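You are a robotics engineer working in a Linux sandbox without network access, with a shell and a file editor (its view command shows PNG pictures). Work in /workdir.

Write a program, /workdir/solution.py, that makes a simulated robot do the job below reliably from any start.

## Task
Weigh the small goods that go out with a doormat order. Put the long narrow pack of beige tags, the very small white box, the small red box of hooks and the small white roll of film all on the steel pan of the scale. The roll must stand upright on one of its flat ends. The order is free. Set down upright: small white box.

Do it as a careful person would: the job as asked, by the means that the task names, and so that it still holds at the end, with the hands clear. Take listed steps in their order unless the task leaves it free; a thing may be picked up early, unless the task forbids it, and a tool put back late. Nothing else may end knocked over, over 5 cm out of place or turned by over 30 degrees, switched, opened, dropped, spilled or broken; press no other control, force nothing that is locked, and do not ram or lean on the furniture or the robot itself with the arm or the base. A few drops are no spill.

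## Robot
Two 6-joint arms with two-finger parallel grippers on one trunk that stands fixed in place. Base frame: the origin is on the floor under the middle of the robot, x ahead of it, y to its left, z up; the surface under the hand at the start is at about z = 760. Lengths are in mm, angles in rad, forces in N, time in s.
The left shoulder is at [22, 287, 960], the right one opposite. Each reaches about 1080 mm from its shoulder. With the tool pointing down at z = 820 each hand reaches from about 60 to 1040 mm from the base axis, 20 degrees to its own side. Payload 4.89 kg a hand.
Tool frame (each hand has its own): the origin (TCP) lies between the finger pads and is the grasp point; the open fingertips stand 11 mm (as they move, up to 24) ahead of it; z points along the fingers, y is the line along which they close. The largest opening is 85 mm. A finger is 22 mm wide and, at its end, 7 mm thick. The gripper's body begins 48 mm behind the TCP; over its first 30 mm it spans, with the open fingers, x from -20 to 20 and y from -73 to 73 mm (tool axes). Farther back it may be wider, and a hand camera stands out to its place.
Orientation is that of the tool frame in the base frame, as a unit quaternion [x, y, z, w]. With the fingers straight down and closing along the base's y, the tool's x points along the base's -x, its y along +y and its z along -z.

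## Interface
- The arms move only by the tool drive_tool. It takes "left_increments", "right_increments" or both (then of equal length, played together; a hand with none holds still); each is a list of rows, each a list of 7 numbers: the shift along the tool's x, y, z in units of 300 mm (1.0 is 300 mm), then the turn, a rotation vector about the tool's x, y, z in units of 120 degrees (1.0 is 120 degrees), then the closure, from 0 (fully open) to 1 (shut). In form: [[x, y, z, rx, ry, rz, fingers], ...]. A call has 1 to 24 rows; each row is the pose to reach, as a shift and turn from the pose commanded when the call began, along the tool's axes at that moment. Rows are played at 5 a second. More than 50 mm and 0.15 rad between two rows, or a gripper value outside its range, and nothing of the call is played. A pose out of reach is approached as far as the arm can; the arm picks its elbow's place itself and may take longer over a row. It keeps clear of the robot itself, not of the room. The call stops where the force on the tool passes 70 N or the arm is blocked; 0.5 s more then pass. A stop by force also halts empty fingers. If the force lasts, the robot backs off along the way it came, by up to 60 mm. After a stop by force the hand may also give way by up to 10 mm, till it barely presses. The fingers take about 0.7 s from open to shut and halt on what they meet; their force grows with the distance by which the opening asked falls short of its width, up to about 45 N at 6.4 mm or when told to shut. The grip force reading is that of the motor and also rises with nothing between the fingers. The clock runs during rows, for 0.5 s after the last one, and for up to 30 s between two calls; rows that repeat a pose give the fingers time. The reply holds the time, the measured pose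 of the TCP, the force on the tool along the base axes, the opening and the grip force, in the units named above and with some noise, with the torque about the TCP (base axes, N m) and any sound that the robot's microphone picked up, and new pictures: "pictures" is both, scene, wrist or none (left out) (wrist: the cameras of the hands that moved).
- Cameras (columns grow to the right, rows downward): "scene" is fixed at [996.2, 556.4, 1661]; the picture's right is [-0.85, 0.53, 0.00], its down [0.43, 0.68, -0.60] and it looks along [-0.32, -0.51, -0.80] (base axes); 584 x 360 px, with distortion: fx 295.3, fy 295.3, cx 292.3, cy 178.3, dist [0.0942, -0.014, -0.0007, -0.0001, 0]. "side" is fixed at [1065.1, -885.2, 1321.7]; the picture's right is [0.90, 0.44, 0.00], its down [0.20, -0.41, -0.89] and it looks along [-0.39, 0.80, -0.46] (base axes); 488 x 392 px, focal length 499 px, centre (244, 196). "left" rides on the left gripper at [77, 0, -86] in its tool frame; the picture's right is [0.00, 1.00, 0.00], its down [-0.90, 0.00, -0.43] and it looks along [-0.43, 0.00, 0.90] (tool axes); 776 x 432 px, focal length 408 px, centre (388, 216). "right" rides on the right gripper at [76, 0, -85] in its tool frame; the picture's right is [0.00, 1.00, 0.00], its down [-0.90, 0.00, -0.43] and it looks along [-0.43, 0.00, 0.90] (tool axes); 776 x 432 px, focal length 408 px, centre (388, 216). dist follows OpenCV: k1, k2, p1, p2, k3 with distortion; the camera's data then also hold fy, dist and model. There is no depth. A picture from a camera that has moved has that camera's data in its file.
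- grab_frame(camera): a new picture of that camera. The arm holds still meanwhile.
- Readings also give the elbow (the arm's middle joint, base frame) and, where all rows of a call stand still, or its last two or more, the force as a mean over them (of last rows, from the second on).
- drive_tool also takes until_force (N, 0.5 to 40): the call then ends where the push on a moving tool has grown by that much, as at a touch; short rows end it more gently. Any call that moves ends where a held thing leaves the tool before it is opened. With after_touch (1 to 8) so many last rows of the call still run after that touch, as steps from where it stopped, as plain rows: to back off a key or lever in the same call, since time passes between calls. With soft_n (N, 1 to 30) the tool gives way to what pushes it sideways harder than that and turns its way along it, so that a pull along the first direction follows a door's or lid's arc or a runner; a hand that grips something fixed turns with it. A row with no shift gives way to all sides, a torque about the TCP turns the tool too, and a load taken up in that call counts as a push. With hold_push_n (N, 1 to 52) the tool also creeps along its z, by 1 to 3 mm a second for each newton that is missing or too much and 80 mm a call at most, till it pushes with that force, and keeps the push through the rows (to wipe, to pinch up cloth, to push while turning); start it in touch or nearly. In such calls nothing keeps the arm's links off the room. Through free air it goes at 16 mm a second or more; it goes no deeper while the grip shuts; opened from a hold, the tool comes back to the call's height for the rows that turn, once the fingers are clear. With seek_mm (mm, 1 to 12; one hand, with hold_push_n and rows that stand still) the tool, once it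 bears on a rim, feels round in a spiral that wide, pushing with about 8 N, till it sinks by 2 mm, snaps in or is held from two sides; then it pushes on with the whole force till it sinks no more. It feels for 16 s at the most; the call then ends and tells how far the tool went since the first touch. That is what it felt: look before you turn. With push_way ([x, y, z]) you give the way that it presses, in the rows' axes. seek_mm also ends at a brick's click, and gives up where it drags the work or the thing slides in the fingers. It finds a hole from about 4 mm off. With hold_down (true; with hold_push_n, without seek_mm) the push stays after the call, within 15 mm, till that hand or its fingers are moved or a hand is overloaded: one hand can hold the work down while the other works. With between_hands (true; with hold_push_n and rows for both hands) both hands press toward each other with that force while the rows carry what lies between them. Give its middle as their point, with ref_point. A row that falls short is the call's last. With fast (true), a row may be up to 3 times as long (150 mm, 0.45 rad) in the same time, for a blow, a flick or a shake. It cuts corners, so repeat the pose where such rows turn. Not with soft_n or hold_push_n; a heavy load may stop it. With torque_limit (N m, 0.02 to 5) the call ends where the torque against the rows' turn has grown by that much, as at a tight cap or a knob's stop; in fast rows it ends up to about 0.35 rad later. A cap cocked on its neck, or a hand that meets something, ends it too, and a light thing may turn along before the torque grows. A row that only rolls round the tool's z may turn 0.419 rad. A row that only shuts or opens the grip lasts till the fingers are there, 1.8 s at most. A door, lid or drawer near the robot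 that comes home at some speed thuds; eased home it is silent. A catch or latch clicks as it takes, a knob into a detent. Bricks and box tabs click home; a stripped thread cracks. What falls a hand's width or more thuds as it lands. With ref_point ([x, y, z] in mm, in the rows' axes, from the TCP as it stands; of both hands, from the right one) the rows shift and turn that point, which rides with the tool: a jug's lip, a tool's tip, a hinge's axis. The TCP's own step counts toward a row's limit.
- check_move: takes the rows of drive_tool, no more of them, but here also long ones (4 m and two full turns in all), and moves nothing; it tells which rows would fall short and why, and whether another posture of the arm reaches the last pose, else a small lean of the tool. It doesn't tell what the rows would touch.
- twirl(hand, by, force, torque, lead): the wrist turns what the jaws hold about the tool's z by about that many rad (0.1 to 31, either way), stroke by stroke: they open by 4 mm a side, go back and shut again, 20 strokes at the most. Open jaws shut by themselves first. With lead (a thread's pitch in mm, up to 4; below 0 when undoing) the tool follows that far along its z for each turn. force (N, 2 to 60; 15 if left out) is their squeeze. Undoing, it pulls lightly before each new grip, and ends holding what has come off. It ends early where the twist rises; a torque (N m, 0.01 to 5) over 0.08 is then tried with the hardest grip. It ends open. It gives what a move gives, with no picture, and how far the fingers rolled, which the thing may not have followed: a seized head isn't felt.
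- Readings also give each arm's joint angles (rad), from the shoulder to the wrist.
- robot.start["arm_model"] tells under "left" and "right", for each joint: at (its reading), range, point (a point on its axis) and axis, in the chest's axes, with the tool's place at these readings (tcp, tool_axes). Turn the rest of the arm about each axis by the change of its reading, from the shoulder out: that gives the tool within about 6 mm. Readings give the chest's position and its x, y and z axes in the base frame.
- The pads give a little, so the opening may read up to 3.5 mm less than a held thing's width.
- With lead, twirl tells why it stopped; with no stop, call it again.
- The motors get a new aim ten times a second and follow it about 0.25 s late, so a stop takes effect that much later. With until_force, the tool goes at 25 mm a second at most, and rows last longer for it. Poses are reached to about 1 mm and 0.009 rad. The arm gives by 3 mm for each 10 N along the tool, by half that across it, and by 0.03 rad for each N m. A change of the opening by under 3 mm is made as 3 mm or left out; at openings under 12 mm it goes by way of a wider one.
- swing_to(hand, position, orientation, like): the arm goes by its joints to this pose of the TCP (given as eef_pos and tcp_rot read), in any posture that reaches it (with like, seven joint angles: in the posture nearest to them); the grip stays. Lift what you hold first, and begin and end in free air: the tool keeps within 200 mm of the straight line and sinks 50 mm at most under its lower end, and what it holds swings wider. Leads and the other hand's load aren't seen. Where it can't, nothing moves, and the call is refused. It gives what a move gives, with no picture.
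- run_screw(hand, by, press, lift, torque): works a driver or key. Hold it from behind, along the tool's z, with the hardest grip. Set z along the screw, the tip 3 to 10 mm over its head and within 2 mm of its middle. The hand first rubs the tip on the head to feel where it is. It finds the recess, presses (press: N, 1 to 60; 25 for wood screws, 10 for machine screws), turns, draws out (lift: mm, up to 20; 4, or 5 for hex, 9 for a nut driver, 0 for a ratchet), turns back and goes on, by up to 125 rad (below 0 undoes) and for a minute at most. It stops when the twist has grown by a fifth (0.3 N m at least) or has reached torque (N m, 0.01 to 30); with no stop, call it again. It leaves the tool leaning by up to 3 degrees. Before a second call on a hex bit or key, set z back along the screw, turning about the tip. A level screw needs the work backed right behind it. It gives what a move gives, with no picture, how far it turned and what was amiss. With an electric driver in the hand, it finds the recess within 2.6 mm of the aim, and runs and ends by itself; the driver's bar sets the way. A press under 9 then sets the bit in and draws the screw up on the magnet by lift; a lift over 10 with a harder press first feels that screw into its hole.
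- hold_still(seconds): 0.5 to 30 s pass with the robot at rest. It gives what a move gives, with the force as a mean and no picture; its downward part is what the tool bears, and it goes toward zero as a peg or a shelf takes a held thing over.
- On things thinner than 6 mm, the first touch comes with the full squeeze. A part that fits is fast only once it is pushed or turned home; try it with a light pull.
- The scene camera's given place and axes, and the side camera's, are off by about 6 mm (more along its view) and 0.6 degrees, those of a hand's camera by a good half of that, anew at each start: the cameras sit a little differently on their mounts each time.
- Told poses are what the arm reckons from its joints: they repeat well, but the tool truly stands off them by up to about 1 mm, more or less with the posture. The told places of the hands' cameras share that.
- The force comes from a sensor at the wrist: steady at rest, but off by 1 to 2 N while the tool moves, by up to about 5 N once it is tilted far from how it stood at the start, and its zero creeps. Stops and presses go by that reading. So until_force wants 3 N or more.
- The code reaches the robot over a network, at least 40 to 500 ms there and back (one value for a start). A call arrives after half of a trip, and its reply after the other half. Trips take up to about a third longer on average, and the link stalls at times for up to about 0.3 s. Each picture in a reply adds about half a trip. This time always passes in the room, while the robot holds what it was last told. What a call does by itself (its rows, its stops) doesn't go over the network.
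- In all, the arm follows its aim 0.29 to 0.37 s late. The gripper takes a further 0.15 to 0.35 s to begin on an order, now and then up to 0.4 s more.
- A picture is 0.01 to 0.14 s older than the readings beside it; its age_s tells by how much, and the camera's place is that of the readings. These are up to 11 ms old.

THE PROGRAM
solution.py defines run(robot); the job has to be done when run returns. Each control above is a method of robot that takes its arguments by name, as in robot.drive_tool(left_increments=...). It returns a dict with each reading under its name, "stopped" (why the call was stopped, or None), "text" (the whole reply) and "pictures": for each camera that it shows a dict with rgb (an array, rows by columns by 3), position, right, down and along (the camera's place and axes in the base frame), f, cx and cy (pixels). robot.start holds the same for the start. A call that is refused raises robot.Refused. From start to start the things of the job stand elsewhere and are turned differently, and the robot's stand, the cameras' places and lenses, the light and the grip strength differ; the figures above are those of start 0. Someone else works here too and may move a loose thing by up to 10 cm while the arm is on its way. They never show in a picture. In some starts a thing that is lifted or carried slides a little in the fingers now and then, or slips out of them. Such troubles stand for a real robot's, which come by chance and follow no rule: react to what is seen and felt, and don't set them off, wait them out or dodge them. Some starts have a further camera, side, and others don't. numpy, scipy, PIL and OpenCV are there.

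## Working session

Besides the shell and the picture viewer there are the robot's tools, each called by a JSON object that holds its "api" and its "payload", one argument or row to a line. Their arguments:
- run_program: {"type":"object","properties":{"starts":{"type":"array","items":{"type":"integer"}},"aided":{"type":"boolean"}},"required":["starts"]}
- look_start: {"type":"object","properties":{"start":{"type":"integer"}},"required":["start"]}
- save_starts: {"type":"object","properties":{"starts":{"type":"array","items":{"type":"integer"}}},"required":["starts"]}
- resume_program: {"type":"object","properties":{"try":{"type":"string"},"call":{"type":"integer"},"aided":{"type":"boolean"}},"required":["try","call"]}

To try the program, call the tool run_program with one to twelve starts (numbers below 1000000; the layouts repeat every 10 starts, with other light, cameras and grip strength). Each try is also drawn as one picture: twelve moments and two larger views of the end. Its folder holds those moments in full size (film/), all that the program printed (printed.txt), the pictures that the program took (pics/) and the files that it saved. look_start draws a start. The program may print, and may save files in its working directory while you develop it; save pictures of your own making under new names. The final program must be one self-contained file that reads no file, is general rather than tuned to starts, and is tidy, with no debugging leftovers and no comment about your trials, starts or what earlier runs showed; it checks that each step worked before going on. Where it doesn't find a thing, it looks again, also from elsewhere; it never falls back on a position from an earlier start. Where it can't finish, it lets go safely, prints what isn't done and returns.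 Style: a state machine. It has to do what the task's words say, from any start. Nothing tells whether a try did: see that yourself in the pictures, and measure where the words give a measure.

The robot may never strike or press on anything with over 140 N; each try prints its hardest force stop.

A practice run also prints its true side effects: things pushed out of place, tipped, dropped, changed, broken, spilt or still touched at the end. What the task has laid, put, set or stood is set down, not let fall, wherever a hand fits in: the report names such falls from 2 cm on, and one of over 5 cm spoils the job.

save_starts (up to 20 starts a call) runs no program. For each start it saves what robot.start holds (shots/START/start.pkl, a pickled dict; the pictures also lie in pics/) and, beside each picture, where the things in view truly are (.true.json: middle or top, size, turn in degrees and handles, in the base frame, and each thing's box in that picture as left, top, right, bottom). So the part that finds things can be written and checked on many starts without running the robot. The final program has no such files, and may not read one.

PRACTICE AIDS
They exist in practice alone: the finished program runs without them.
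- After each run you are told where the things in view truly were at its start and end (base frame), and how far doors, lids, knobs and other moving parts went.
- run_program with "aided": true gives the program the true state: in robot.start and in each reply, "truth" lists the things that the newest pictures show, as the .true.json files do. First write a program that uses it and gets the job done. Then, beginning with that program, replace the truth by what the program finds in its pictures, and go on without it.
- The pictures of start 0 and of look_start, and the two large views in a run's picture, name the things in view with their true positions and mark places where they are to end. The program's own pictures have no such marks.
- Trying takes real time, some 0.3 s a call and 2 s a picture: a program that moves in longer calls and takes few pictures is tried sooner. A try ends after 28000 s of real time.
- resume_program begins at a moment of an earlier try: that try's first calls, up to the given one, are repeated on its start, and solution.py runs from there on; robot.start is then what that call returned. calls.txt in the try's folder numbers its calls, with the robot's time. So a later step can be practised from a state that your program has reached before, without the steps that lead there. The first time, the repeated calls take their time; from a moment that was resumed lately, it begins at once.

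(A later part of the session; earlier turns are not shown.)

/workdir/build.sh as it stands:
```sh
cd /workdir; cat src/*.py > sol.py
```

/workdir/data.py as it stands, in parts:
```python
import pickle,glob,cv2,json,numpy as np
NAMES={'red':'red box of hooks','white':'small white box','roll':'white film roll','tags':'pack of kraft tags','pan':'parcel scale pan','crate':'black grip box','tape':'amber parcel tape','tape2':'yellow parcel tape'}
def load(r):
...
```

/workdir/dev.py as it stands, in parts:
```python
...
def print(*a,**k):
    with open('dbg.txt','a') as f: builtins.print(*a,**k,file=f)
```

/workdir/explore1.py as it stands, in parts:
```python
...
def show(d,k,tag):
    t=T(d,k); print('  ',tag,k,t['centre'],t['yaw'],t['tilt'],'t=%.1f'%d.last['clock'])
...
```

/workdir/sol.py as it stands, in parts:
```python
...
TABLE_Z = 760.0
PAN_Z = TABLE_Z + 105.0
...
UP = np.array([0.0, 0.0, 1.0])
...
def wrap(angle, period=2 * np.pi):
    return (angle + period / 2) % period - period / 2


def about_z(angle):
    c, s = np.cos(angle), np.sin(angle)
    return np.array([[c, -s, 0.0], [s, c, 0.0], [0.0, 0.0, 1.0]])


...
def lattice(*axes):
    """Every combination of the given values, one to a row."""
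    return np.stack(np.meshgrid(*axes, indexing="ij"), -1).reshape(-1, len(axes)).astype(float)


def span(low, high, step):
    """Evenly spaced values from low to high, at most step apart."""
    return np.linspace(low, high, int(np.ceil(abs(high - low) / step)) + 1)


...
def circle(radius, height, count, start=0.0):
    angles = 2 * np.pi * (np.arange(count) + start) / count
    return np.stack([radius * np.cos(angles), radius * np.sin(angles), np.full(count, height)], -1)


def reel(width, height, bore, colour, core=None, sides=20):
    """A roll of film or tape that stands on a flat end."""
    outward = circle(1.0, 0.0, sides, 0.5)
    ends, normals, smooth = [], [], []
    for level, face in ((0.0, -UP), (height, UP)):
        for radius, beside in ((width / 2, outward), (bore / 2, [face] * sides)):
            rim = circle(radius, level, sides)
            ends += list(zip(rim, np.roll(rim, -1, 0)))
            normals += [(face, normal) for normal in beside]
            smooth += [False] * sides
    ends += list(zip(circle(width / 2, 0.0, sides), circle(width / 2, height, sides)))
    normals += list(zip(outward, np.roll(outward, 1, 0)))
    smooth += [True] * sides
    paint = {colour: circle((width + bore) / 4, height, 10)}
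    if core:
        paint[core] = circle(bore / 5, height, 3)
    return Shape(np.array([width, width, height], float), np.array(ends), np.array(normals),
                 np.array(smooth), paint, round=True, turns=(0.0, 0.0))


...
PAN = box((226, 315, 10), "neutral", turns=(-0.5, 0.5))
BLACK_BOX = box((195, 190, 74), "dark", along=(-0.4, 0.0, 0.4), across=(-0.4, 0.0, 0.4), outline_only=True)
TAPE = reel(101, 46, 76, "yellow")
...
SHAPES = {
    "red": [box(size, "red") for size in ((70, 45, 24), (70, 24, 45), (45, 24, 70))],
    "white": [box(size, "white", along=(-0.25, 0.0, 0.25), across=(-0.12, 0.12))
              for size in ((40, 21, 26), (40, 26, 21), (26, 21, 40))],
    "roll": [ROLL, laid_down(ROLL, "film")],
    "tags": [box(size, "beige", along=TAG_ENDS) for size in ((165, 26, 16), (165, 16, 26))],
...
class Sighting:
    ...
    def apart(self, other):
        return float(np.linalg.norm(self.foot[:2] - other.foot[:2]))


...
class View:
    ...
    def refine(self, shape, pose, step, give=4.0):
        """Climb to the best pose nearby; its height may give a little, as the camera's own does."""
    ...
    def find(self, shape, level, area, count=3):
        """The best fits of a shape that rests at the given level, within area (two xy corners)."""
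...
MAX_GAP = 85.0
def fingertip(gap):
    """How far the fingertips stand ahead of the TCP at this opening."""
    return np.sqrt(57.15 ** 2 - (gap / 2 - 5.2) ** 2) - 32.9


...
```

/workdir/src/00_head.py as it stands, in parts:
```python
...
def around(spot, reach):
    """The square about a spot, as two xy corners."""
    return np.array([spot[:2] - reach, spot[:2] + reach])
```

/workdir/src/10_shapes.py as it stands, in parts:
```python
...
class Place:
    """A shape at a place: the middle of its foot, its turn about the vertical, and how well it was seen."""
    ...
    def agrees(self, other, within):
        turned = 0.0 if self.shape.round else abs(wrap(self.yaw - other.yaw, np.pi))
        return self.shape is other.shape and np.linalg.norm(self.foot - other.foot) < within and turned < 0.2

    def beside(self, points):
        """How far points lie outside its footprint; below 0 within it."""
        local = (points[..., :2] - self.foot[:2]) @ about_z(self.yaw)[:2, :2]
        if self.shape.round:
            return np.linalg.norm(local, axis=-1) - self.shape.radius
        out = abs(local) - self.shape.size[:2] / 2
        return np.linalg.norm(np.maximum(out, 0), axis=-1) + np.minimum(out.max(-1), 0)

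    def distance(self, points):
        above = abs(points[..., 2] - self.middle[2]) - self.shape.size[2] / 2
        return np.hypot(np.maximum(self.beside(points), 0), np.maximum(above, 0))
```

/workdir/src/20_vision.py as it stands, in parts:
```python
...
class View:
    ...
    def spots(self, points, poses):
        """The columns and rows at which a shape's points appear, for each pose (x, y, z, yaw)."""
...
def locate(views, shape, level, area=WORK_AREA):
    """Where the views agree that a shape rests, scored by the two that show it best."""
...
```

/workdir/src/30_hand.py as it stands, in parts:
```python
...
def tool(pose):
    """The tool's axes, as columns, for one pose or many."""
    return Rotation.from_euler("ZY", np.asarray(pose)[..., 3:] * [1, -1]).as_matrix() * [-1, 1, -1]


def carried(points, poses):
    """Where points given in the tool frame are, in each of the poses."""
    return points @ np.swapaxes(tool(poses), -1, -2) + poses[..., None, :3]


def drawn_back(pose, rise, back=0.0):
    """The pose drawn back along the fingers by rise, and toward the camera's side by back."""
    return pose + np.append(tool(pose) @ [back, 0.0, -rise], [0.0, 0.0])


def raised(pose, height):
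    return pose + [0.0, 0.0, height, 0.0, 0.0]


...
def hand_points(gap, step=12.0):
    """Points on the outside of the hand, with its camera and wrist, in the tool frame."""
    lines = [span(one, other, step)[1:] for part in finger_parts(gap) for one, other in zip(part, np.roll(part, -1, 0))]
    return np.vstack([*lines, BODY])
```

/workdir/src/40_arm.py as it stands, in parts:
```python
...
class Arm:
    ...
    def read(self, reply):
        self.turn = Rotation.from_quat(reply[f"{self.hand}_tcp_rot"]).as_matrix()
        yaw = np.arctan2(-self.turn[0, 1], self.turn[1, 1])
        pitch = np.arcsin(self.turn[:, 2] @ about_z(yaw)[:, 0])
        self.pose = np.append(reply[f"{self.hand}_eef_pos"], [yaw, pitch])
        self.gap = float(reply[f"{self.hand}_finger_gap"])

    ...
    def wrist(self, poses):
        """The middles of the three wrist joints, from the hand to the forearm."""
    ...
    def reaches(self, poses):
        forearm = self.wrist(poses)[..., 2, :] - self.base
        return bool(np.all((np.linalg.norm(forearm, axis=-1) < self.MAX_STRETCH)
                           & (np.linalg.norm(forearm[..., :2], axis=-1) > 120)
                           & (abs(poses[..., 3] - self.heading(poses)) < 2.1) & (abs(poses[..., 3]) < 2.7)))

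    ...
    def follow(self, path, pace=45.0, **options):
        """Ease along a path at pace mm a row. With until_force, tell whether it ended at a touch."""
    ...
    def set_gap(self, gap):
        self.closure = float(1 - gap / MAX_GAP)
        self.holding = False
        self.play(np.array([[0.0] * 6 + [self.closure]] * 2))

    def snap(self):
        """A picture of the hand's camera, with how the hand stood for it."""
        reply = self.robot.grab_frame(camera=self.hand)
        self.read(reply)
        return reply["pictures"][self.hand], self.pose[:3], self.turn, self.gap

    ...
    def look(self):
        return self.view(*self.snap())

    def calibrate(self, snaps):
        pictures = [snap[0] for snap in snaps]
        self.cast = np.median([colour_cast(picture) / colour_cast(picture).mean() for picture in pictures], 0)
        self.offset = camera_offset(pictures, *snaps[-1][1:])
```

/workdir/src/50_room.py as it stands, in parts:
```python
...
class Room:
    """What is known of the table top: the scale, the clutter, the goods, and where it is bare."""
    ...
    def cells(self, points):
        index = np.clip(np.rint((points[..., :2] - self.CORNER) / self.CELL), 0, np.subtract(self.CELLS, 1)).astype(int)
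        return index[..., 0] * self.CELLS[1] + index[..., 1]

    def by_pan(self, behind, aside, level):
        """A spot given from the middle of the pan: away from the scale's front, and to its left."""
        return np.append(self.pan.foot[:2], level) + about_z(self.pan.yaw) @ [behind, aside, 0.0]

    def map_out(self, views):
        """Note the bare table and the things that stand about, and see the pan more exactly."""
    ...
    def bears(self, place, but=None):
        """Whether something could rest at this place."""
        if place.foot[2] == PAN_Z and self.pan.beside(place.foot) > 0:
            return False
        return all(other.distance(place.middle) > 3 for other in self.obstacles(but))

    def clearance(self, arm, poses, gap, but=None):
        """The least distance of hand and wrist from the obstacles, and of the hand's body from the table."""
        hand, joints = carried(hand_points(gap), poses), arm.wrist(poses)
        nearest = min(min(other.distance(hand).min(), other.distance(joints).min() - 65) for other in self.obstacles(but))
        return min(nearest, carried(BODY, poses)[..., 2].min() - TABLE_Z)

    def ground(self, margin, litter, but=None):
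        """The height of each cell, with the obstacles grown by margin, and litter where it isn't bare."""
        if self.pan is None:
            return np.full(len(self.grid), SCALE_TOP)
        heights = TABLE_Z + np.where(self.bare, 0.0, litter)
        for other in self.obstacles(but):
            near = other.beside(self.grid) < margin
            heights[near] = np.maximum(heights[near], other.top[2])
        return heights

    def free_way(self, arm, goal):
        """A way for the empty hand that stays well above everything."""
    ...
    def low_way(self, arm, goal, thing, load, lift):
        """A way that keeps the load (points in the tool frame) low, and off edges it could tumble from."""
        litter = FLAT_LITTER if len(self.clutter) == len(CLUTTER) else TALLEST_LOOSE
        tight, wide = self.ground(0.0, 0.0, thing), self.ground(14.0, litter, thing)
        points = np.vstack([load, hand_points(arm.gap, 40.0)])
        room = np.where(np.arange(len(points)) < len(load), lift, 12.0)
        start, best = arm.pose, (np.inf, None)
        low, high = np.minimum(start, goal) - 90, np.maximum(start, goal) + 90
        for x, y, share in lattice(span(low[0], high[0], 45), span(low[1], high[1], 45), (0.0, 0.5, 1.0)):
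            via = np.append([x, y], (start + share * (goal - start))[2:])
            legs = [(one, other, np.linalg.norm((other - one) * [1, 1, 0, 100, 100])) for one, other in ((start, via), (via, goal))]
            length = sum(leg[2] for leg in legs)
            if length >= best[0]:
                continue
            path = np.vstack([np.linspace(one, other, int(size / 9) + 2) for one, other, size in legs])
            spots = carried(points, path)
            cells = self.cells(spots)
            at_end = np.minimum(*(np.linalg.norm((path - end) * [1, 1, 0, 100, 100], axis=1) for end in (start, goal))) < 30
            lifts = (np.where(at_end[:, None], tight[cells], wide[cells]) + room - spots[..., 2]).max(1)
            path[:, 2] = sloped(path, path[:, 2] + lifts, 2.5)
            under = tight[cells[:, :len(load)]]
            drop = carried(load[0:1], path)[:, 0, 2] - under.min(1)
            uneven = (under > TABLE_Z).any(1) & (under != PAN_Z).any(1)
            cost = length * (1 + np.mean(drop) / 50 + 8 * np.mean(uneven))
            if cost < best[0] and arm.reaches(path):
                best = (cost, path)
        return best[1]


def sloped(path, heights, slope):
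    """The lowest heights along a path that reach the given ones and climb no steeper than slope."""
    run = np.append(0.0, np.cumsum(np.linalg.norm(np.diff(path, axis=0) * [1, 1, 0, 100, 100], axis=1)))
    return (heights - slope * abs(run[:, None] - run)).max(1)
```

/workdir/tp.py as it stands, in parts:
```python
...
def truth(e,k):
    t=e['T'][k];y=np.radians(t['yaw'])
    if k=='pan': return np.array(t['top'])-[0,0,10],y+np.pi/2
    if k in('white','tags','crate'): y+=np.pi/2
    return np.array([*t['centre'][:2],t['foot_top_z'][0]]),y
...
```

```bash
cd /workdir && cat > src/60_plan.py <<'E'


# ---------------------------------------------------------------- how to hold a thing, and where to put it

@dataclass(eq=False)
class Thing:
    """One of the goods, and what is known of it."""
    name: str
    shapes: list            # the ways it can rest, upright first
    slot: tuple             # its spot on the pan: behind the middle, and to the left of it
    stands: bool            # it has to end upright
    place: Place = None
    set_down: bool = False  # a hand has put it where it is
    fallen: bool = False    # it may rest in another way than it did
    tries: int = 0
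    ruled_out: list = field(default_factory=list)

    @property
    def lies(self):
        return self.stands and self.place.shape is not self.shapes[0]


@dataclass(eq=False)
class Grasp:
    """A way to hold a shape; turn is the hand's yaw less the shape's."""
    shape: Shape
    turn: float
    pitch: float
    depth: float            # how far the fingertips reach past the middle
    shift: float = 0.0      # how far from the middle they take it
    spare: float = 24.0     # how much wider than the shape they open
    tipped: "Grasp" = None  # the same hold once the shape has been tipped upright

    @property
    def lengthwise(self):
        return not self.shape.round and abs(np.sin(self.turn)) > 0.5

    @property
    def width(self):
        return self.shape.size[0 if self.lengthwise else 1]

    @property
    def breadth(self):
        """The shape's level size across the line along which the fingers close."""
        return self.shape.size[1 if self.lengthwise else 0]

    @property
    def opening(self):
        return min(self.width + self.spare, MAX_GAP)

    @property
    def lift(self):
        """How far the hand has to rise for its fingertips to pass over the shape."""
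        return max(22.0, self.shape.size[2] / 2 + self.depth + 5)

    def pose(self, place):
        yaw = wrap(place.yaw + self.turn)
        tips = np.append(place.middle + about_z(yaw)[:, 0] * self.shift, [yaw, self.pitch])
        return drawn_back(tips, fingertip(self.width) - self.depth)

    def way_in(self, place):
        """From high over the shape, by a last look just above it, to the grasp."""
        pose = self.pose(place)
        return np.array([drawn_back(pose, 125, 15), drawn_back(pose, self.lift + 15, 12), drawn_back(pose, self.lift + 5), pose])

    def way_up(self, place):
        """The turn about the shape's middle that tips it upright, clear of the table."""
        aloft = replace(place, foot=place.foot + UP * (self.breadth / 4 + self.shape.size[2] / 4 + 12))
        return np.array([replace(self, pitch=pitch).pose(aloft) for pitch in span(self.pitch, self.tipped.pitch, 0.13)])


def grip_depth(shape, pitch):
    """As deep as leaves the fingertips clear of what the shape rests on."""
    return min(8.0, (shape.size[2] / 2 - 3 - 11 * abs(np.sin(pitch))) / np.cos(pitch))


def plain_grasps(shape):
    turns = span(-np.pi, np.pi, np.pi / 12 if shape.round else np.pi / 2)[1:]
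    shifts = (0.0,) if shape.round else (0.0, -0.14, 0.14)
    for turn, pitch, shift, spare in lattice(turns, (0.0, 0.25, -0.25, 0.5, -0.5), shifts, (24.0, 14.0)):
        grasp = Grasp(shape, turn, pitch, grip_depth(shape, pitch), spare=spare)
        if grasp.width + 12 < MAX_GAP:
            yield replace(grasp, shift=shift * grasp.breadth), 4 * abs(pitch) + 4 * abs(shift) + (24 - spare) / 10 + grasp.lengthwise


def tipping_grasps(shape, upright):
    """Leaning holds that stand the shape upright when the hand leans over to the other side."""
    leans = np.radians([(35, -55), (-55, 35)])
    for turn, (pitch, end) in itertools.product(np.arange(4) * np.pi / 2, leans):
        depth = min(grip_depth(shape, pitch), grip_depth(upright, end))
        grasp = Grasp(shape, turn, pitch, depth)
        if grasp.breadth == upright.size[2]:
            tipped = Grasp(upright, 0.0 if grasp.width == upright.size[1] else np.pi / 2, end, depth)
            yield replace(grasp, tipped=tipped), 0.0


def best_grasp(room, arm, thing, place, grasps):
    """The handiest of the (grasp, cost) pairs that the arm reaches without touching anything."""
    ranked = [(cost + 0.3 * abs(wrap(place.yaw + grasp.turn)), grasp) for grasp, cost in grasps]
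    best = (np.inf, None)
    for cost, grasp in sorted(ranked, key=lambda pair: pair[0]):
        if cost >= best[0]:
            break
        poses = np.vstack([grasp.way_in(place), *(grasp.way_up(place) if grasp.tipped else [])])
        if arm.reaches(poses):
            free = room.clearance(arm, poses, grasp.opening, thing)
            cost += max(0.0, 14 - free) / 4
            if free > 3 and cost < best[0]:
                best = (cost, grasp)
    return best[1]


def next_grasp(room, arm, thing):
    """A tipping grasp for what has been laid ready for one, else a plain grasp."""
    shape = thing.place.shape
    tipping = tipping_grasps(shape, thing.shapes[0]) if thing.lies and thing.set_down else []
    return best_grasp(room, arm, thing, thing.place, tipping) or best_grasp(room, arm, thing, thing.place, plain_grasps(shape))


def can_put(room, arm, thing, grasp, place, room_round):
    """Whether the hand can set the thing down at this place, let go and draw back."""
    pose = grasp.pose(place)
    poses = np.array([pose, raised(pose, 40), drawn_back(pose, 100)])
    points = place.points + UP * 5
    return (min(other.distance(points).min() for other in room.obstacles(thing) if other.top[2] > place.foot[2]) > room_round
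            and arm.reaches(poses) and room.clearance(arm, poses, grasp.opening, thing) > 10)


def pan_places(room, arm, thing, grasp):
    """Free places on the pan, those nearest to the thing's slot first."""
    options = lattice(span(-90, 60, 10), span(-130, 130, 10), np.radians([0, -45, 45, -90, 90]))
    costs = np.linalg.norm(options[:, :2] - thing.slot, axis=1) + 50 * abs(options[:, 2])
    for behind, aside, yaw in options[np.argsort(costs)]:
        place = Place(grasp.shape, room.by_pan(behind, aside, PAN_Z), room.pan.yaw + yaw - grasp.turn)
        if room.on_pan(place, 20) and can_put(room, arm, thing, grasp, place, 18):
            yield place


def table_places(room, arm, taker, thing, grasp):
    """Bare places beside the scale from which the taker can pick the thing up, the roomiest first."""
    obstacles, ranked = room.obstacles(thing), []
    for behind, aside, yaw in lattice(span(-150, 90, 20), span(240, 480, 20), np.radians([0, -45, 45, -90, 90])):
        place = Place(grasp.shape, room.by_pan(behind, aside, TABLE_Z), yaw - grasp.turn)
        rim = (place.points[:, None] + circle(25, 0, 6)).reshape(-1, 3)
        crowding = max(0.0, 130 - min(other.beside(place.points).min() for other in obstacles))
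        litter = 1 - room.bare[room.cells(rim)].mean()
        ranked.append((crowding + 1000 * litter + 0.25 * place.apart(thing.place) + 25 * abs(wrap(yaw - arm.pose[3])), place))
    onward = tipping_grasps(grasp.shape, thing.shapes[0]) if thing.lies else plain_grasps(grasp.shape)
    onward = [(one, cost) for one, cost in onward if cost == 0]
    for _, place in sorted(ranked, key=lambda pair: pair[0]):
        if can_put(room, arm, thing, grasp, place, 40) and best_grasp(room, taker, thing, place, onward):
            yield place


def spread(places, count):
    """The first few places that aren't next to an earlier one."""
    kept = []
    for place in places:
        if all(place.apart(other) > 45 for other in kept):
            kept.append(place)
            yield place
        if len(kept) == count:
            return
E
cat > src/70_job.py <<'E'


# ---------------------------------------------------------------- the state machine

LOOKOUTS = (
    ("right", (500, -400, 1230)), ("right", (420, -100, 1100)), ("right", (600, -60, 1100)),
    ("left", (400, 0, 1100)), ("left", (430, 200, 1120)), ("left", (680, 250, 1100)), ("left", (710, 370, 1040)),
)
SURE = 0.72         # a fit that one picture is trusted for
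LIKELY = 0.5        # a fit that counts where another picture agrees
MAX_TRIES = 12
MAX_STOPS = 8
CARRY_PACE = 20.0


class Job:
    """Each state is a method that does one step, checks it, and returns the state that follows."""

    def __init__(self, robot):
        self.robot = robot
        self.arms = {hand: Arm(robot, hand) for hand in ("right", "left")}
        self.things = [
            Thing("red box of hooks", SHAPES["red"], (-40, -100), stands=False),
            Thing("small white box", SHAPES["white"], (20, -50), stands=True),
            Thing("roll of film", SHAPES["roll"], (-40, 10), stands=True),
            Thing("pack of tags", SHAPES["tags"], (0, 110), stands=False),
        ]
        self.room = Room(self.things)
        self.weigher = self.arm = self.arms["right"]
        self.thing = self.grasp = self.goal = self.doubted = None
        self.goals = iter(())
        self.unchecked = []
        self.surveys = self.stops = 0

    def run(self):
        state = self.find_scale
        while state:
            try:
                state = state()
            except Slipped:
                state = self.lost_hold
            except (Stuck, self.robot.Refused):
                self.stops += 1
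                state = self.back_off if self.stops < MAX_STOPS else self.finish

    # ------------------------------------------------------------ states

    def find_scale(self):
        """Look for the pan from higher up than the scale reaches."""
        for hand, (x, y, _) in LOOKOUTS:
            pose = np.array([x, y, SCALE_TOP + 50, 0.0, 0.0])
            if not self.arms[hand].reaches(pose):
                continue
            self.go(self.arms[hand], pose)
            found = self.arm.look().find(PAN, PAN_Z - PAN.size[2], WORK_AREA, 1)
            if found and found[0].score > 0.68:
                self.room.pan = found[0]
                self.weigher = min(self.arms.values(), key=lambda arm: np.linalg.norm(arm.base - found[0].foot))
                return self.survey
        return self.finish

    def survey(self):
        """Look over the whole table, from other places each time, for the things whose place isn't known."""
        variant = np.array([[0, 0, 0, 0, 0], [-30, 40, 0, -0.4, 0], [30, -40, 0, 0.4, 0]])[self.surveys % 3]
        views = []
        for hand, arm in self.arms.items():
            poses = [np.append(spot, [0.0, 0.0]) + variant for owner, spot in LOOKOUTS if owner == hand]
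            snaps = []
            for pose in poses:
                if self.can_look(arm, pose):
                    self.go(arm, pose)
                    snaps.append(arm.snap())
            if snaps and not self.surveys:
                arm.calibrate(snaps)
            views += [arm.view(*snap) for snap in snaps]
        if len(self.room.clutter) < len(CLUTTER):
            self.room.map_out(views)
        self.surveys += 1
        for thing in sorted(self.things, key=lambda one: -one.shapes[0].size.prod()):
            if thing.place is None:
                ways = itertools.product(thing.shapes, (TABLE_Z, PAN_Z)) if thing.fallen else [(thing.shapes[0], TABLE_Z)]
                found = [one for shape, level in ways for one in locate(views, shape, level, self.area(level, WORK_AREA))
                         if one.score > 0.3 and all(one.apart(other) > 20 for other in thing.ruled_out)]
                thing.place = self.likeliest(thing, found)
                thing.fallen |= thing.place is None
        return self.choose

    def choose(self):
        """Take up the first thing that isn't done, with the arm that can grasp it."""
        pending = [thing for thing in self.things if not self.done(thing) and thing.tries < MAX_TRIES]
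        if not pending:
            return self.verify
        lost = [thing for thing in pending if thing.place is None]
        for thing in lost:
            thing.tries += 3
        if lost:
            return self.survey
        arms = sorted(self.arms.values(), key=lambda arm: arm is not self.weigher)
        for self.thing, arm in itertools.product(pending, arms):
            self.grasp = next_grasp(self.room, arm, self.thing)
            if self.grasp:
                self.arm = arm
                self.thing.tries += 1
                return self.look_closer
        self.thing = pending[0]
        self.thing.tries += 4
        return self.check

    def look_closer(self):
        """Find the thing from close by, and fit the grasp to what is seen."""
        if self.seek(self.grasp.pose(self.thing.place)[3]) and not self.done(self.thing):
            self.grasp = next_grasp(self.room, self.arm, self.thing)
            if self.grasp:
                return self.approach
        return self.choose

    def approach(self):
        """Come down to just over the thing, and see that it is still there."""
        arm, thing = self.arm, self.thing
        place = thing.place
        high, low = self.grasp.way_in(place)[:2]
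        if np.linalg.norm((high - arm.pose) * [1, 1, 1, 100, 100]) > 30:
            self.go(arm, high)
        arm.set_gap(self.grasp.opening)
        arm.follow([low], 25.0)
        view = arm.look()
        found = [*view.find(place.shape, place.foot[2], around(place.foot, 24), 1),
                 view.refine(place.shape, np.append(place.foot, place.yaw), 2.0)]
        seen = max(found, key=lambda one: one.score)
        if seen.score > LIKELY and seen.agrees(place, 9):
            thing.place = replace(place, foot=np.append((place.foot + seen.foot)[:2] / 2, place.foot[2]),
                                  yaw=place.yaw + wrap(seen.yaw - place.yaw, np.pi) / 2)
        elif not (self.doubted and self.doubted.agrees(place, 6)):
            self.doubted = place
            self.withdraw(80)
            return self.choose
        return self.pick_up

    def pick_up(self):
        """Feel the way down round the thing and close; the gap tells whether it is held, and by which sides."""
        arm, thing, grasp = self.arm, self.thing, self.grasp
        above, pose = grasp.way_in(thing.place)[2:]
        arm.follow([above], 10.0)
        if not arm.follow([pose], 5.0, until_force=8):
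            arm.set_gap(0.0)
            alike = [shape for shape in thing.shapes if shape.size[0] == grasp.shape.size[0] and not grasp.lengthwise]
            felt = min([grasp, *(replace(grasp, shape=shape) for shape in alike if not grasp.tipped)],
                       key=lambda one: abs(one.width - 0.5 - arm.gap))
            if abs(felt.width - 0.5 - arm.gap) < 4:
                arm.holding = True
                self.grasp = replace(felt, depth=grasp.depth + (felt.shape.size[2] - grasp.shape.size[2]) / 2)
                thing.place = replace(thing.place, shape=felt.shape)
                thing.set_down = thing.fallen = False
                return self.tip_up if grasp.tipped else self.choose_goals
            if arm.gap < 5 and self.doubted and self.doubted.agrees(thing.place, 9):
                thing.ruled_out.append(thing.place)
            self.doubted = thing.place
            arm.set_gap(max(grasp.opening, min(arm.gap + 12, MAX_GAP)))
        thing.set_down, thing.fallen = False, True
        self.withdraw(100)
        return self.check

    def tip_up(self):
        """Lift what lies on its side and turn it upright."""
        place, grasp = self.thing.place, self.grasp
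        self.arm.follow(grasp.way_up(place), CARRY_PACE)
        self.grasp = grasp.tipped
        self.thing.place = Place(self.grasp.shape, place.foot, place.yaw + grasp.turn - self.grasp.turn)
        self.goals = itertools.chain([self.thing.place], spread(table_places(self.room, self.arm, self.weigher, self.thing, self.grasp), 2))
        return self.carry

    def choose_goals(self):
        """List where the held thing may go: the pan, else a spot on the table, else back where it was."""
        room, arm, thing = self.room, self.arm, self.thing
        on_pan = pan_places(room, arm, thing, self.grasp) if arm is self.weigher and not thing.lies else []
        on_table = table_places(room, arm, self.weigher, thing, self.grasp)
        self.goals = itertools.chain(spread(on_pan, 2), spread(on_table, 2), [thing.place])
        return self.carry

    def carry(self):
        """Bring the thing over the next goal that there is a way to."""
        arm, grasp, place = self.arm, self.grasp, self.thing.place
        held = grasp.pose(place)
        load = (place.points - held[:3]) @ tool(held)
        for self.goal in self.goals:
            way = self.room.low_way(arm, grasp.pose(self.goal), self.thing, load, grasp.lift)
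            if way is not None:
                arm.follow(way, CARRY_PACE)
                return self.set_down
        return self.let_go

    def set_down(self):
        """Lower the thing till it touches, and let go only if that is at the height of its goal."""
        arm, pose = self.arm, self.grasp.pose(self.goal)
        arm.follow([raised(pose, 21)], 12.0)
        if not arm.follow([raised(pose, -8)], 1.5, until_force=4) or arm.pose[2] > pose[2] + 16:
            arm.follow([raised(pose, 35)], 12.0)
            return self.carry
        arm.set_gap(self.grasp.opening)
        self.thing.place, self.thing.set_down = self.goal, True
        self.unchecked = list(self.things)
        self.withdraw(100)
        return self.check

    def let_go(self):
        """With no goal left, lower the thing onto what is under it."""
        self.arm.follow([np.r_[self.arm.pose[:2], TABLE_Z + 15, self.arm.pose[3:]]], 2.0, until_force=4)
        return self.lost_hold

    def lost_hold(self):
        """The thing is no longer held: it should be somewhere under the hand."""
        arm, thing = self.arm, self.thing
        level = PAN_Z if self.room.pan.beside(arm.pose[:3]) < 0 else TABLE_Z
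        thing.place = replace(thing.place, foot=np.append(arm.pose[:2], level))
        thing.set_down, thing.fallen = False, True
        self.unchecked = list(self.things)
        arm.set_gap(self.grasp.opening)
        self.withdraw(80)
        return self.check

    def check(self):
        """See where the thing is now."""
        if self.seek(self.arm.pose[3]) and self.thing in self.unchecked:
            self.unchecked.remove(self.thing)
        return self.choose

    def back_off(self):
        """A move has failed: rise a little, and go on another way."""
        self.arm.follow([raised(self.arm.pose, 30)], 10.0)
        if self.arm.holding:
            return self.carry
        if self.thing:
            self.thing.fallen = True
        return self.choose if self.surveys else self.find_scale

    def verify(self):
        """See that all that was put on the pan still stands there; look closer at what doesn't show."""
        self.unchecked = [thing for thing in self.unchecked if self.done(thing)]
        for pose in itertools.islice(self.viewpoints(self.weigher, self.room.pan.top + UP * 100, self.room.pan.yaw), 2):
            if self.unchecked:
                self.go(self.weigher, pose)
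                view = self.weigher.look()
                self.unchecked = [thing for thing in self.unchecked if not self.still_there(view, thing.place)]
        if not self.unchecked:
            return self.finish
        self.thing = self.unchecked.pop()
        return self.check

    def finish(self):
        """Let go, take the hands away, and tell what isn't done."""
        for arm in (self.arm, *self.arms.values()):
            try:
                if arm.holding:
                    self.let_go()
                    arm.set_gap(self.grasp.opening)
                self.park(arm)
            except (Slipped, Stuck, self.robot.Refused):
                print(f"The {arm.hand} hand couldn't be taken clear.")
        left = [thing.name for thing in self.things if not self.done(thing)]
        print("Not done: " + ", ".join(left) + "." if left else "All four things are on the pan.")

    # ------------------------------------------------------------ steps that the states share

    def done(self, thing):
        return bool(thing.set_down and thing.place and not thing.lies and self.room.on_pan(thing.place, 3))

    def park(self, arm):
        if np.linalg.norm(arm.pose - arm.rest) > 15:
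            arm.follow(self.room.free_way(arm, arm.rest))

    def go(self, arm, pose):
        """Move an empty hand to a pose, with the other one out of its way."""
        for self.arm in self.arms.values():
            if self.arm is not arm:
                self.park(self.arm)
        self.arm = arm
        arm.follow(self.room.free_way(arm, pose))

    def withdraw(self, distance):
        """Draw the empty hand back along its fingers, and open it."""
        poses = [drawn_back(self.arm.pose, rise) for rise in (distance, distance / 2)]
        self.arm.follow([pose for pose in poses if self.arm.reaches(pose)][:1] or poses[1:], 25.0)
        self.arm.set_gap(MAX_GAP)

    def can_look(self, arm, pose):
        return arm.reaches(pose) and self.room.clearance(arm, pose, MAX_GAP) > 20

    def viewpoints(self, arm, spot, yaw):
        """Poses from which the hand's camera sees a spot: first from close by, then from other sides."""
        for rise, turn in ((130, 0.0), (170, 0.7), (170, -0.7), (260, 0.0), (130, 1.3), (130, -1.3)):
            poses = [drawn_back(np.append(spot, [yaw + turn, pitch]), rise, 0.45 * rise - 39) for pitch in (0.0, 0.3)]
            yield from [pose for pose in poses if self.can_look(arm, pose)][:1]

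    def area(self, level, area):
        """The part of an area in which there is something at this level to rest on."""
        return np.clip(area, *around(self.room.pan.foot, 170)) if level == PAN_Z else area

    def likeliest(self, thing, places):
        possible = [place for place in places if self.room.bears(place, thing)]
        return max(possible, key=lambda place: place.score + 0.04 * (place.shape is thing.shapes[0]), default=None)

    def still_there(self, view, place):
        return any(one.score > LIKELY + 0.1 and one.agrees(place, 10)
                   for one in view.find(place.shape, place.foot[2], around(place.foot, 18)))

    def seek(self, yaw):
        """Look for the thing round where it should be, from more sides till it is sure; tell if it was found."""
        thing, arm, earlier = self.thing, self.arm, []
        expected = thing.place
        ways = list(itertools.product(thing.shapes, (TABLE_Z, PAN_Z)) if thing.fallen else [(expected.shape, expected.foot[2])])
        for count, pose in enumerate(self.viewpoints(arm, expected.top, yaw)):
            self.go(arm, pose)
            view = arm.look()
            area = around(expected.foot, 130 + 30 * count)
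            found = [one for shape, level in ways for one in view.find(shape, level, self.area(level, area))
                     if one.score > LIKELY and not any(one.agrees(other, 9) for other in thing.ruled_out)]
            seen = self.likeliest(thing, found)
            if seen and (seen.score > SURE or any(seen.agrees(other, 6) for other in earlier)):
                thing.place = seen
                thing.set_down &= seen.shape is expected.shape and seen.foot[2] == expected.foot[2]
                return True
            earlier += found
        thing.ruled_out.append(expected)
        thing.place, thing.set_down, thing.fallen = None, False, True
        return False


def run(robot):
    Job(robot).run()
E
bash build.sh; python -c "import sol"; wc sol.py; cat te.out
```

```text
 1211  6916 58050 sol.py
```

```bash
cd /workdir && ls src && wc -l src/* && python - <<'E'
s=open('src/70_job.py').read()
s=s.replace("""                found = [one for shape, level in ways for one in locate(views, shape, level, self.area(level, WORK_AREA))
                         if one.score > 0.3 and all(one.apart(other) > 20 for other in thing.ruled_out)]
                thing.place = self.likeliest(thing, found)
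""","""                found = [one for shape, level in ways for one in locate(views, shape, level, self.area(level, WORK_AREA))]
                thing.place = self.likeliest(thing, [one for one in found if one.score > 0.3])
""")
s=s.replace("""        return max(possible, key=lambda place: place.score + 0.04 * (place.shape is thing.shapes[0]), default=None)
""","""        return max(possible, key=thing.credit, default=None)
""")
s=s.replace("""            found = [one for shape, level in ways for one in view.find(shape, level, self.area(level, area))
                     if one.score > LIKELY and not any(one.agrees(other, 9) for other in thing.ruled_out)]
""","""            found = [one for shape, level in ways for one in view.find(shape, level, self.area(level, area)) if one.score > LIKELY]
""")
s=s.replace("""            if arm.gap < 5 and self.doubted and self.doubted.agrees(thing.place, 9):
                thing.ruled_out.append(thing.place)
            self.doubted = thing.place
""","""            thing.missed_at.append(thing.place)
""")
s=s.replace("thing.ruled_out.append(expected)","thing.missed_at.append(expected)")
s=s.replace("(seen.score > SURE or","(thing.credit(seen) > SURE or")
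open('src/70_job.py','w').write(s)
s=open('src/60_plan.py').read()
s=s.replace("    ruled_out: list = field(default_factory=list)\n","    missed_at: list = field(default_factory=list)\n")
s=s.replace("""        return self.stands and self.place.shape is not self.shapes[0]
""","""        return self.stands and self.place.shape is not self.shapes[0]

    def credit(self, place):
        \"\"\"How far a fit is believed: less if it isn't upright, or where the thing was sought in vain.\"\"\"
        return place.score - 0.04 * (place.shape is not self.shapes[0]) - 0.2 * sum(place.apart(one) < 15 for one in self.missed_at)
""")
open('src/60_plan.py','w').write(s)
E
cat > devtail.py <<'E'


# ======== development wrapper (not part of the final program)
import pickle as _pk, time as _t, traceback as _tb
def _say(*a):
    with open('dbg.txt','a') as f: print(*a,file=f)
class _Spy:
    def __init__(s,r): s.r=r; s.start=r.start; s.Refused=r.Refused; s.log=[]; s.truth={}; s.clock=0; s.state='start'; s.n=0
    def note(s,rep):
        s.n+=1; s.clock=rep.get('clock',0)
        for t in (rep.get('truth') or []): s.truth[t['name']]=t
    def drive_tool(s,**k):
        try: rep=s.r.drive_tool(**k)
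        except s.r.Refused as e: _say('   REFUSED',e); raise
        s.note(rep); h='left' if 'left_increments' in k else 'right'
        if rep['stopped']: _say('   stop#%d'%s.n,rep['stopped'][:90],np.round(rep[h+'_eef_pos']),rep[h+'_finger_gap'],rep[h+'_force'])
        return rep
    def grab_frame(s,camera):
        rep=s.r.grab_frame(camera=camera); s.note(rep)
        pic=dict(rep['pictures'][camera]); pic['rgb']=cv2.imencode('.png',pic['rgb'])[1]
        s.log.append(dict(tag=s.state,cam=camera,pic=pic,truth=dict(s.truth),fresh=rep.get('truth'),read={k:v for k,v in rep.items() if k.startswith(('left','right','clock'))}))
        return rep
_N={'red':'red box of hooks','small':'small white box','roll':'white film roll','pack':'pack of kraft tags'}
def _pl(p): return 'None' if p is None else '%s %s y%.0f s%.2f'%('x'.join('%d'%v for v in p.shape.size),np.round(p.foot).astype(int),np.degrees(wrap(p.yaw,np.pi)),p.score)
def _wrap(name):
    f=getattr(Job,name)
    def g(self):
        spy=self.robot; t0=_t.process_time(); spy.state=name+' '+(self.thing.name if self.thing else '')
        try: nxt=f(self)
        except (Slipped,Stuck) as e: _say('%6.1f #%d p%d %s RAISED %r'%(spy.clock,spy.n,len(spy.log),name,e)); raise
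        th=self.thing; x=''
        if name=='survey':
            x='\n    '.join(['pan '+_pl(self.room.pan)]+[_pl(c) for c in self.room.clutter]+[t.name+' '+_pl(t.place) for t in self.things]+[str([a.offset.round(1) for a in self.arms.values()])])
        elif th and name in('look_closer','approach','check'):
            T=spy.truth.get(_N[th.name.split()[0]]); x=th.name.split()[0]+' '+_pl(th.place)
            if T and th.place: x+=' err %s tilt %s'%(np.round(th.place.middle-T['centre']).astype(int),T['tilt'])
            if name=='look_closer' and self.grasp and th.place: G=self.grasp; x+=' | %s yaw %.0f p %.2f w %d sh %.0f op %d%s'%(self.arm.hand,np.degrees(G.pose(th.place)[3]),G.pitch,G.width,G.shift,G.opening,' TIP' if G.tipped else '')
        elif name=='pick_up': x='gap %.1f'%self.arm.gap
        elif name=='carry': x='to '+_pl(self.goal)
        if name not in('choose_goals',) and not (name=='choose' and nxt.__name__=='look_closer'):
            _say('%6.1f #%d p%d %s>%s (%.0fs) %s'%(spy.clock,spy.n,len(spy.log),name,nxt.__name__ if nxt else None,_t.process_time()-t0,x))
        return nxt
    g.__name__=name; setattr(Job,name,g)
for _n in 'find_scale survey choose look_closer approach pick_up tip_up choose_goals carry set_down let_go lost_hold check back_off verify finish'.split(): _wrap(_n)
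def run(robot):
    spy=_Spy(robot)
    try: Job(spy).run()
    except Exception: _say(_tb.format_exc()); raise
    finally: _pk.dump(spy.log,open('log.pkl','wb'))
E
cat > mk.sh <<'E'
cd /workdir; bash build.sh; if [ "$1" = final ]; then cp sol.py solution.py; else cat sol.py devtail.py > solution.py; fi; python -c "import solution"
E
bash mk.sh; cat te.out
```

```text
00_head.py
10_shapes.py
20_vision.py
30_hand.py
40_arm.py
50_room.py
60_plan.py
70_job.py
   56 src/00_head.py
  127 src/10_shapes.py
  243 src/20_vision.py
   55 src/30_hand.py
  114 src/40_arm.py
  124 src/50_room.py
  163 src/60_plan.py
  329 src/70_job.py
 1211 total
```

```bash
cd /workdir && cat > tplan.py <<'E'
from tp import *
import pickle
class Rb:
    Refused=KeyError
    def __init__(s,n): s.start=pickle.load(open(f'shots/{n}/start.pkl','rb'))
def world(n):
    T={}
    for f in glob.glob(f'shots/{n}/pics/*.true.json'):
        for t in json.load(open(f))['things']: T[t['name']]=t
    e={'T':{k:T[v] for k,v in NAMES.items() if v in T}}
    J=Job(Rb(n));R=J.room
    f,y=truth(e,'pan');R.pan=Place(PAN,f,wrap(y,np.pi));R.bare[:]=True
    for k,s in(('crate',BLACK_BOX),('tape',TAPE),('tape2',TAPE)):
        f,y=truth(e,k);f[2]=760;R.clutter.append(Place(s,f,y))
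    for t,k in zip(J.things,('red','white','roll','tags')):
        f,y=truth(e,k);f[2]=760;t.place=Place(t.shapes[0],f,0 if k=='roll' else y)
    return J
if __name__=='__main__':
  for n in map(int,sys.argv[1:]):
    J=world(n);R=J.room;print('layout',n,R.pan.foot)
    for t in J.things:
        for _ in range(2):
            t0=time.time()
            for arm in J.arms.values():
                g=next_grasp(R,arm,t)
                if g: break
            if not g: print('  NO GRASP',t.name);break
            arm.pose=g.pose(t.place);arm.gap=g.width;J.arm=arm;J.thing=t;J.grasp=g;t1=time.time()
            J.choose_goals();goal=next(J.goals);t2=time.time()
            load=(t.place.points-arm.pose[:3])@tool(arm.pose)
            way=R.low_way(arm,g.pose(goal),t,load,g.lift)
            d=way[:,2]-arm.pose[2]
            print('  %-5s %s at %s yaw %4.0f p %.2f w %d sh %3.0f op %d free %.0f -> %s yaw %.0f len %.0f lift %s (%.1f %.1f %.1f)'%(t.name[:5],arm.hand[0],t.place.foot[:2].round(),np.degrees(arm.pose[3]),g.pitch,g.width,g.shift,g.opening,R.clearance(arm,g.way_in(t.place),g.opening,t),goal.foot.round(),np.degrees(way[-1,3]),np.linalg.norm(np.diff(way[:,:2],axis=0),axis=1).sum(),d[np.linspace(0,len(d)-1,8).astype(int)].round().astype(int),t1-t0,t2-t1,time.time()-t2))
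            t.place=goal;t.set_down=True
            if J.done(t): break
E
python tplan.py 0 1 2 3 4 5 6 7 8 9; cat te.out
```

```text
layout 0 [ 710. -350.  855.]
  red b r at [ 507. -125.] yaw   75 p 0.00 w 45 sh   0 op 69 free 21 -> [560. -10. 760.] yaw 90 len 128 lift [25 25 25 25 25 25 25 25] (0.0 13.4 0.8)
  red b r at [560. -10.] yaw   90 p 0.00 w 45 sh   0 op 69 free 81 -> [560. -10. 760.] yaw 90 len 0 lift [25 25 25 25 25 25 25 25] (0.0 14.2 0.3)
  small r at [755.  38.] yaw  -66 p 0.00 w 21 sh   0 op 45 free 53 -> [760.  10. 760.] yaw -45 len 58 lift [26 26 26 26 26 26 26 26] (0.0 17.7 0.4)
  small r at [760.  10.] yaw  -45 p 0.00 w 21 sh   0 op 45 free 90 -> [760.  10. 760.] yaw -45 len 0 lift [26 26 26 26 26 26 26 26] (0.0 17.5 0.4)
  roll  l at [878. 315.] yaw    0 p 0.00 w 58 sh   0 op 82 free 14 -> [660.  70. 760.] yaw 0 len 391 lift [44 44 44 44 44 44 44 44] (0.1 1.0 1.1)
  roll  r at [660.  70.] yaw    0 p 0.00 w 58 sh   0 op 82 free 30 -> [ 670. -340.  865.] yaw 0 len 412 lift [ 44  44  44  44 149 149 149 149] (0.0 0.0 1.0)
  pack  l at [892. 367.] yaw   -3 p 0.00 w 26 sh   0 op 50 free 39 -> [780.  90. 760.] yaw 0 len 366 lift [22 96 29 22 22 22 22 22] (0.1 1.0 1.0)
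  pack  r at [780.  90.] yaw    0 p 0.00 w 26 sh   0 op 50 free 17 -> [760.  90. 760.] yaw 0 len 40 lift [22 22 22 22 22 22 22 22] (0.0 3.8 0.5)
layout 1 [ 710. -450.  855.]
  red b r at [ 589. -213.] yaw  -45 p 0.00 w 45 sh   0 op 69 free 16 -> [ 580. -110.  760.] yaw -45 len 110 lift [25 25 25 25 25 25 25 25] (0.0 16.0 0.6)
  red b r at [ 580. -110.] yaw  -45 p 0.00 w 45 sh   0 op 69 free 108 -> [ 580. -110.  760.] yaw -45 len 0 lift [25 25 25 25 25 25 25 25] (0.0 14.3 0.4)
  small r at [756. -28.] yaw   63 p 0.00 w 21 sh   0 op 45 free 56 -> [780. -90. 760.] yaw 45 len 77 lift [26 26 26 26 26 26 26 26] (0.0 19.4 0.4)
  small r at [780. -90.] yaw   45 p 0.00 w 21 sh   0 op 45 free 103 -> [780. -90. 760.] yaw 45 len 0 lift [26 26 26 26 26 26 26 26] (0.0 21.2 0.5)
  roll  l at [892. 198.] yaw    0 p 0.00 w 58 sh   0 op 82 free 17 -> [680. -30. 760.] yaw 0 len 346 lift [44 44 44 44 44 56 44 44] (0.3 1.5 1.5)
  roll  r at [680. -30.] yaw    0 p 0.00 w 58 sh   0 op 82 free 29 -> [ 670. -440.  865.] yaw 0 len 412 lift [ 44  44  44  44 149 149 149 149] (0.0 0.0 1.3)
  pack  l at [892. 268.] yaw   -2 p 0.00 w 26 sh   0 op 50 free 39 -> [800. -10. 760.] yaw 0 len 310 lift [22 22 22 22 96 96 74 22] (0.1 1.3 1.4)
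  pack  r at [800. -10.] yaw    0 p 0.00 w 26 sh   0 op 50 free 16 -> [800. -10. 760.] yaw 0 len 0 lift [22 22 22 22 22 22 22 22] (0.0 4.3 0.5)
layout 2 [ 710. -400.  855.]
  red b r at [ 577. -175.] yaw   78 p 0.00 w 70 sh   0 op 85 free 17 -> [560. -40. 760.] yaw 90 len 141 lift [25 25 25 25 25 25 25 25] (0.1 17.3 0.5)
  red b r at [560. -40.] yaw    0 p 0.00 w 45 sh   0 op 69 free 101 -> [560. -40. 760.] yaw 0 len 0 lift [25 25 25 25 25 25 25 25] (0.0 15.3 0.4)
  small r at [ 703. -176.] yaw  -70 p 0.00 w 21 sh  -6 op 45 free 14 -> [740. -80. 760.] yaw -90 len 108 lift [26 26 26 26 26 26 26 26] (0.0 18.4 0.5)
  small r at [740. -80.] yaw   90 p 0.00 w 21 sh   0 op 45 free 59 -> [740. -80. 760.] yaw 90 len 0 lift [26 26 26 26 26 26 26 26] (0.0 21.8 0.4)
  roll  l at [878. 265.] yaw    0 p 0.00 w 58 sh   0 op 82 free 14 -> [800.  20. 760.] yaw 0 len 259 lift [44 44 44 44 44 44 44 44] (0.3 1.1 1.0)
  roll  r at [800.  20.] yaw    0 p 0.00 w 58 sh   0 op 82 free 25 -> [ 670. -390.  865.] yaw 0 len 438 lift [ 44  44  44  44 149 149 149 149] (0.0 0.0 1.7)
  pack  l at [892. 317.] yaw   -3 p 0.00 w 26 sh   0 op 50 free 39 -> [800.  40. 760.] yaw 0 len 317 lift [22 96 22 22 74 96 52 22] (0.1 1.2 1.3)
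  pack  r at [800.  40.] yaw    0 p 0.00 w 26 sh   0 op 50 free 16 -> [800.  40. 760.] yaw 0 len 0 lift [22 22 22 22 22 22 22 22] (0.0 3.5 0.4)Traceback (most recent call last):
  File "/workdir/tplan.py", line 20, in <module>
    J=world(n);R=J.room;print('layout',n,R.pan.foot)
  File "/workdir/tplan.py", line 14, in world
    f,y=truth(e,k);f[2]=760;R.clutter.append(Place(s,f,y))
        ~~~~~^^^^^
  File "/workdir/tp.py", line 22, in truth
    t=e['T'][k];y=np.radians(t['yaw'])
      ~~~~~~^^^
KeyError: 'tape'
```

```bash
cd /workdir && python - <<'E'
s=open('src/50_room.py').read()
a=s.index("    def clearance(");b=s.index("    def ground(")
s=s[:a]+'''    def clearance(self, arm, poses, gap, level=TABLE_Z, but=None):
        """The least distance of hand and wrist from what rises above a level, and of the hand's body from the level."""
        hand, joints = carried(hand_points(gap), poses), arm.wrist(poses)
        nearest = min(min(other.distance(hand).min(), other.distance(joints).min() - 65)
                      for other in self.obstacles(but) if other.top[2] > level)
        return min(nearest, carried(BODY, poses)[..., 2].min() - level)

'''+s[b:]
s=s.replace("""            lifts = (np.where(at_end[:, None], tight[cells], wide[cells]) + room - spots[..., 2]).max(1)
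            path[:, 2] = sloped(path, path[:, 2] + lifts, 2.5)
            under = tight[cells[:, :len(load)]]
            drop = carried(load[0:1], path)[:, 0, 2] - under.min(1)
            uneven = (under > TABLE_Z).any(1) & (under != PAN_Z).any(1)
""","""            ground = np.where(at_end[:, None], tight[cells], wide[cells])
            path[:, 2] = sloped(path, path[:, 2] + (ground + room - spots[..., 2]).max(1), 2.5)
            near, under = ground[:, :len(load)], tight[cells[:, :len(load)]]
            drop = carried(load[:1], path)[:, 0, 2] - under.min(1)
            uneven = (near > TABLE_Z + litter).any(1) & (under != PAN_Z).any(1)
""")
open('src/50_room.py','w').write(s)
s=open('src/60_plan.py').read()
s=s.replace("room.clearance(arm, poses, grasp.opening, thing)","room.clearance(arm, poses, grasp.opening, place.foot[2], thing)")
open('src/60_plan.py','w').write(s)
s=open('tplan.py').read()
s=s.replace("""    for k,s in(('crate',BLACK_BOX),('tape',TAPE),('tape2',TAPE)):
        f,y=truth(e,k);f[2]=760;R.clutter.append(Place(s,f,y))
""","""    d=R.pan.foot-[710,-350,855]
    for f,y,s in(((697,267),-.052,BLACK_BOX),((518,229),0,TAPE),((536,334),0,TAPE)): R.clutter.append(Place(s,np.append(f,760)+d,y))
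    g=R.grid-d;R.bare=(g[:,0]<785)&~((abs(g[:,0]-705)<45)&(abs(g[:,1]-15)<60))&(g[:,1]<400)
""")
open('tplan.py','w').write(s)
E
python tplan.py 0 1 2 3 4 8 9 | cut -c1-170; cat te.out
```

```text
layout 0 [ 710. -350.  855.]Traceback (most recent call last):
  File "/workdir/tplan.py", line 34, in <module>
    print('  %-5s %s at %s yaw %4.0f p %.2f w %d sh %3.0f op %d free %.0f -> %s yaw %.0f len %.0f lift %s (%.1f %.1f %.1f)'%(t.name[:5],arm.hand[0],t.place.foot[:2].round(),np.degrees(arm.pose[3]),g.pitch,g.width,g.shift,g.opening,R.clearance(arm,g.way_in(t.place),g.opening,t),goal.foot.round(),np.degrees(way[-1,3]),np.linalg.norm(np.diff(way[:,:2],axis=0),axis=1).sum(),d[np.linspace(0,len(d)-1,8).astype(int)].round().astype(int),t1-t0,t2-t1,time.time()-t2))
                                                                                                                                                                                                                                       ~~~~~~~~~~~^^^^^^^^^^^^^^^^^^^^^^^^^^^^^^^^^^^
  File "/workdir/sol.py", line 663, in clearance
    nearest = min(min(other.distance(hand).min(), other.distance(joints).min() - 65)
                  for other in self.obstacles(but) if other.top[2] > level)
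  File "/workdir/sol.py", line 664, in <genexpr>
    for other in self.obstacles(but) if other.top[2] > level)
                                        ^^^^^^^^^^^^^^^^^^^^
TypeError: '>' not supported between instances of 'float' and 'Thing'
```

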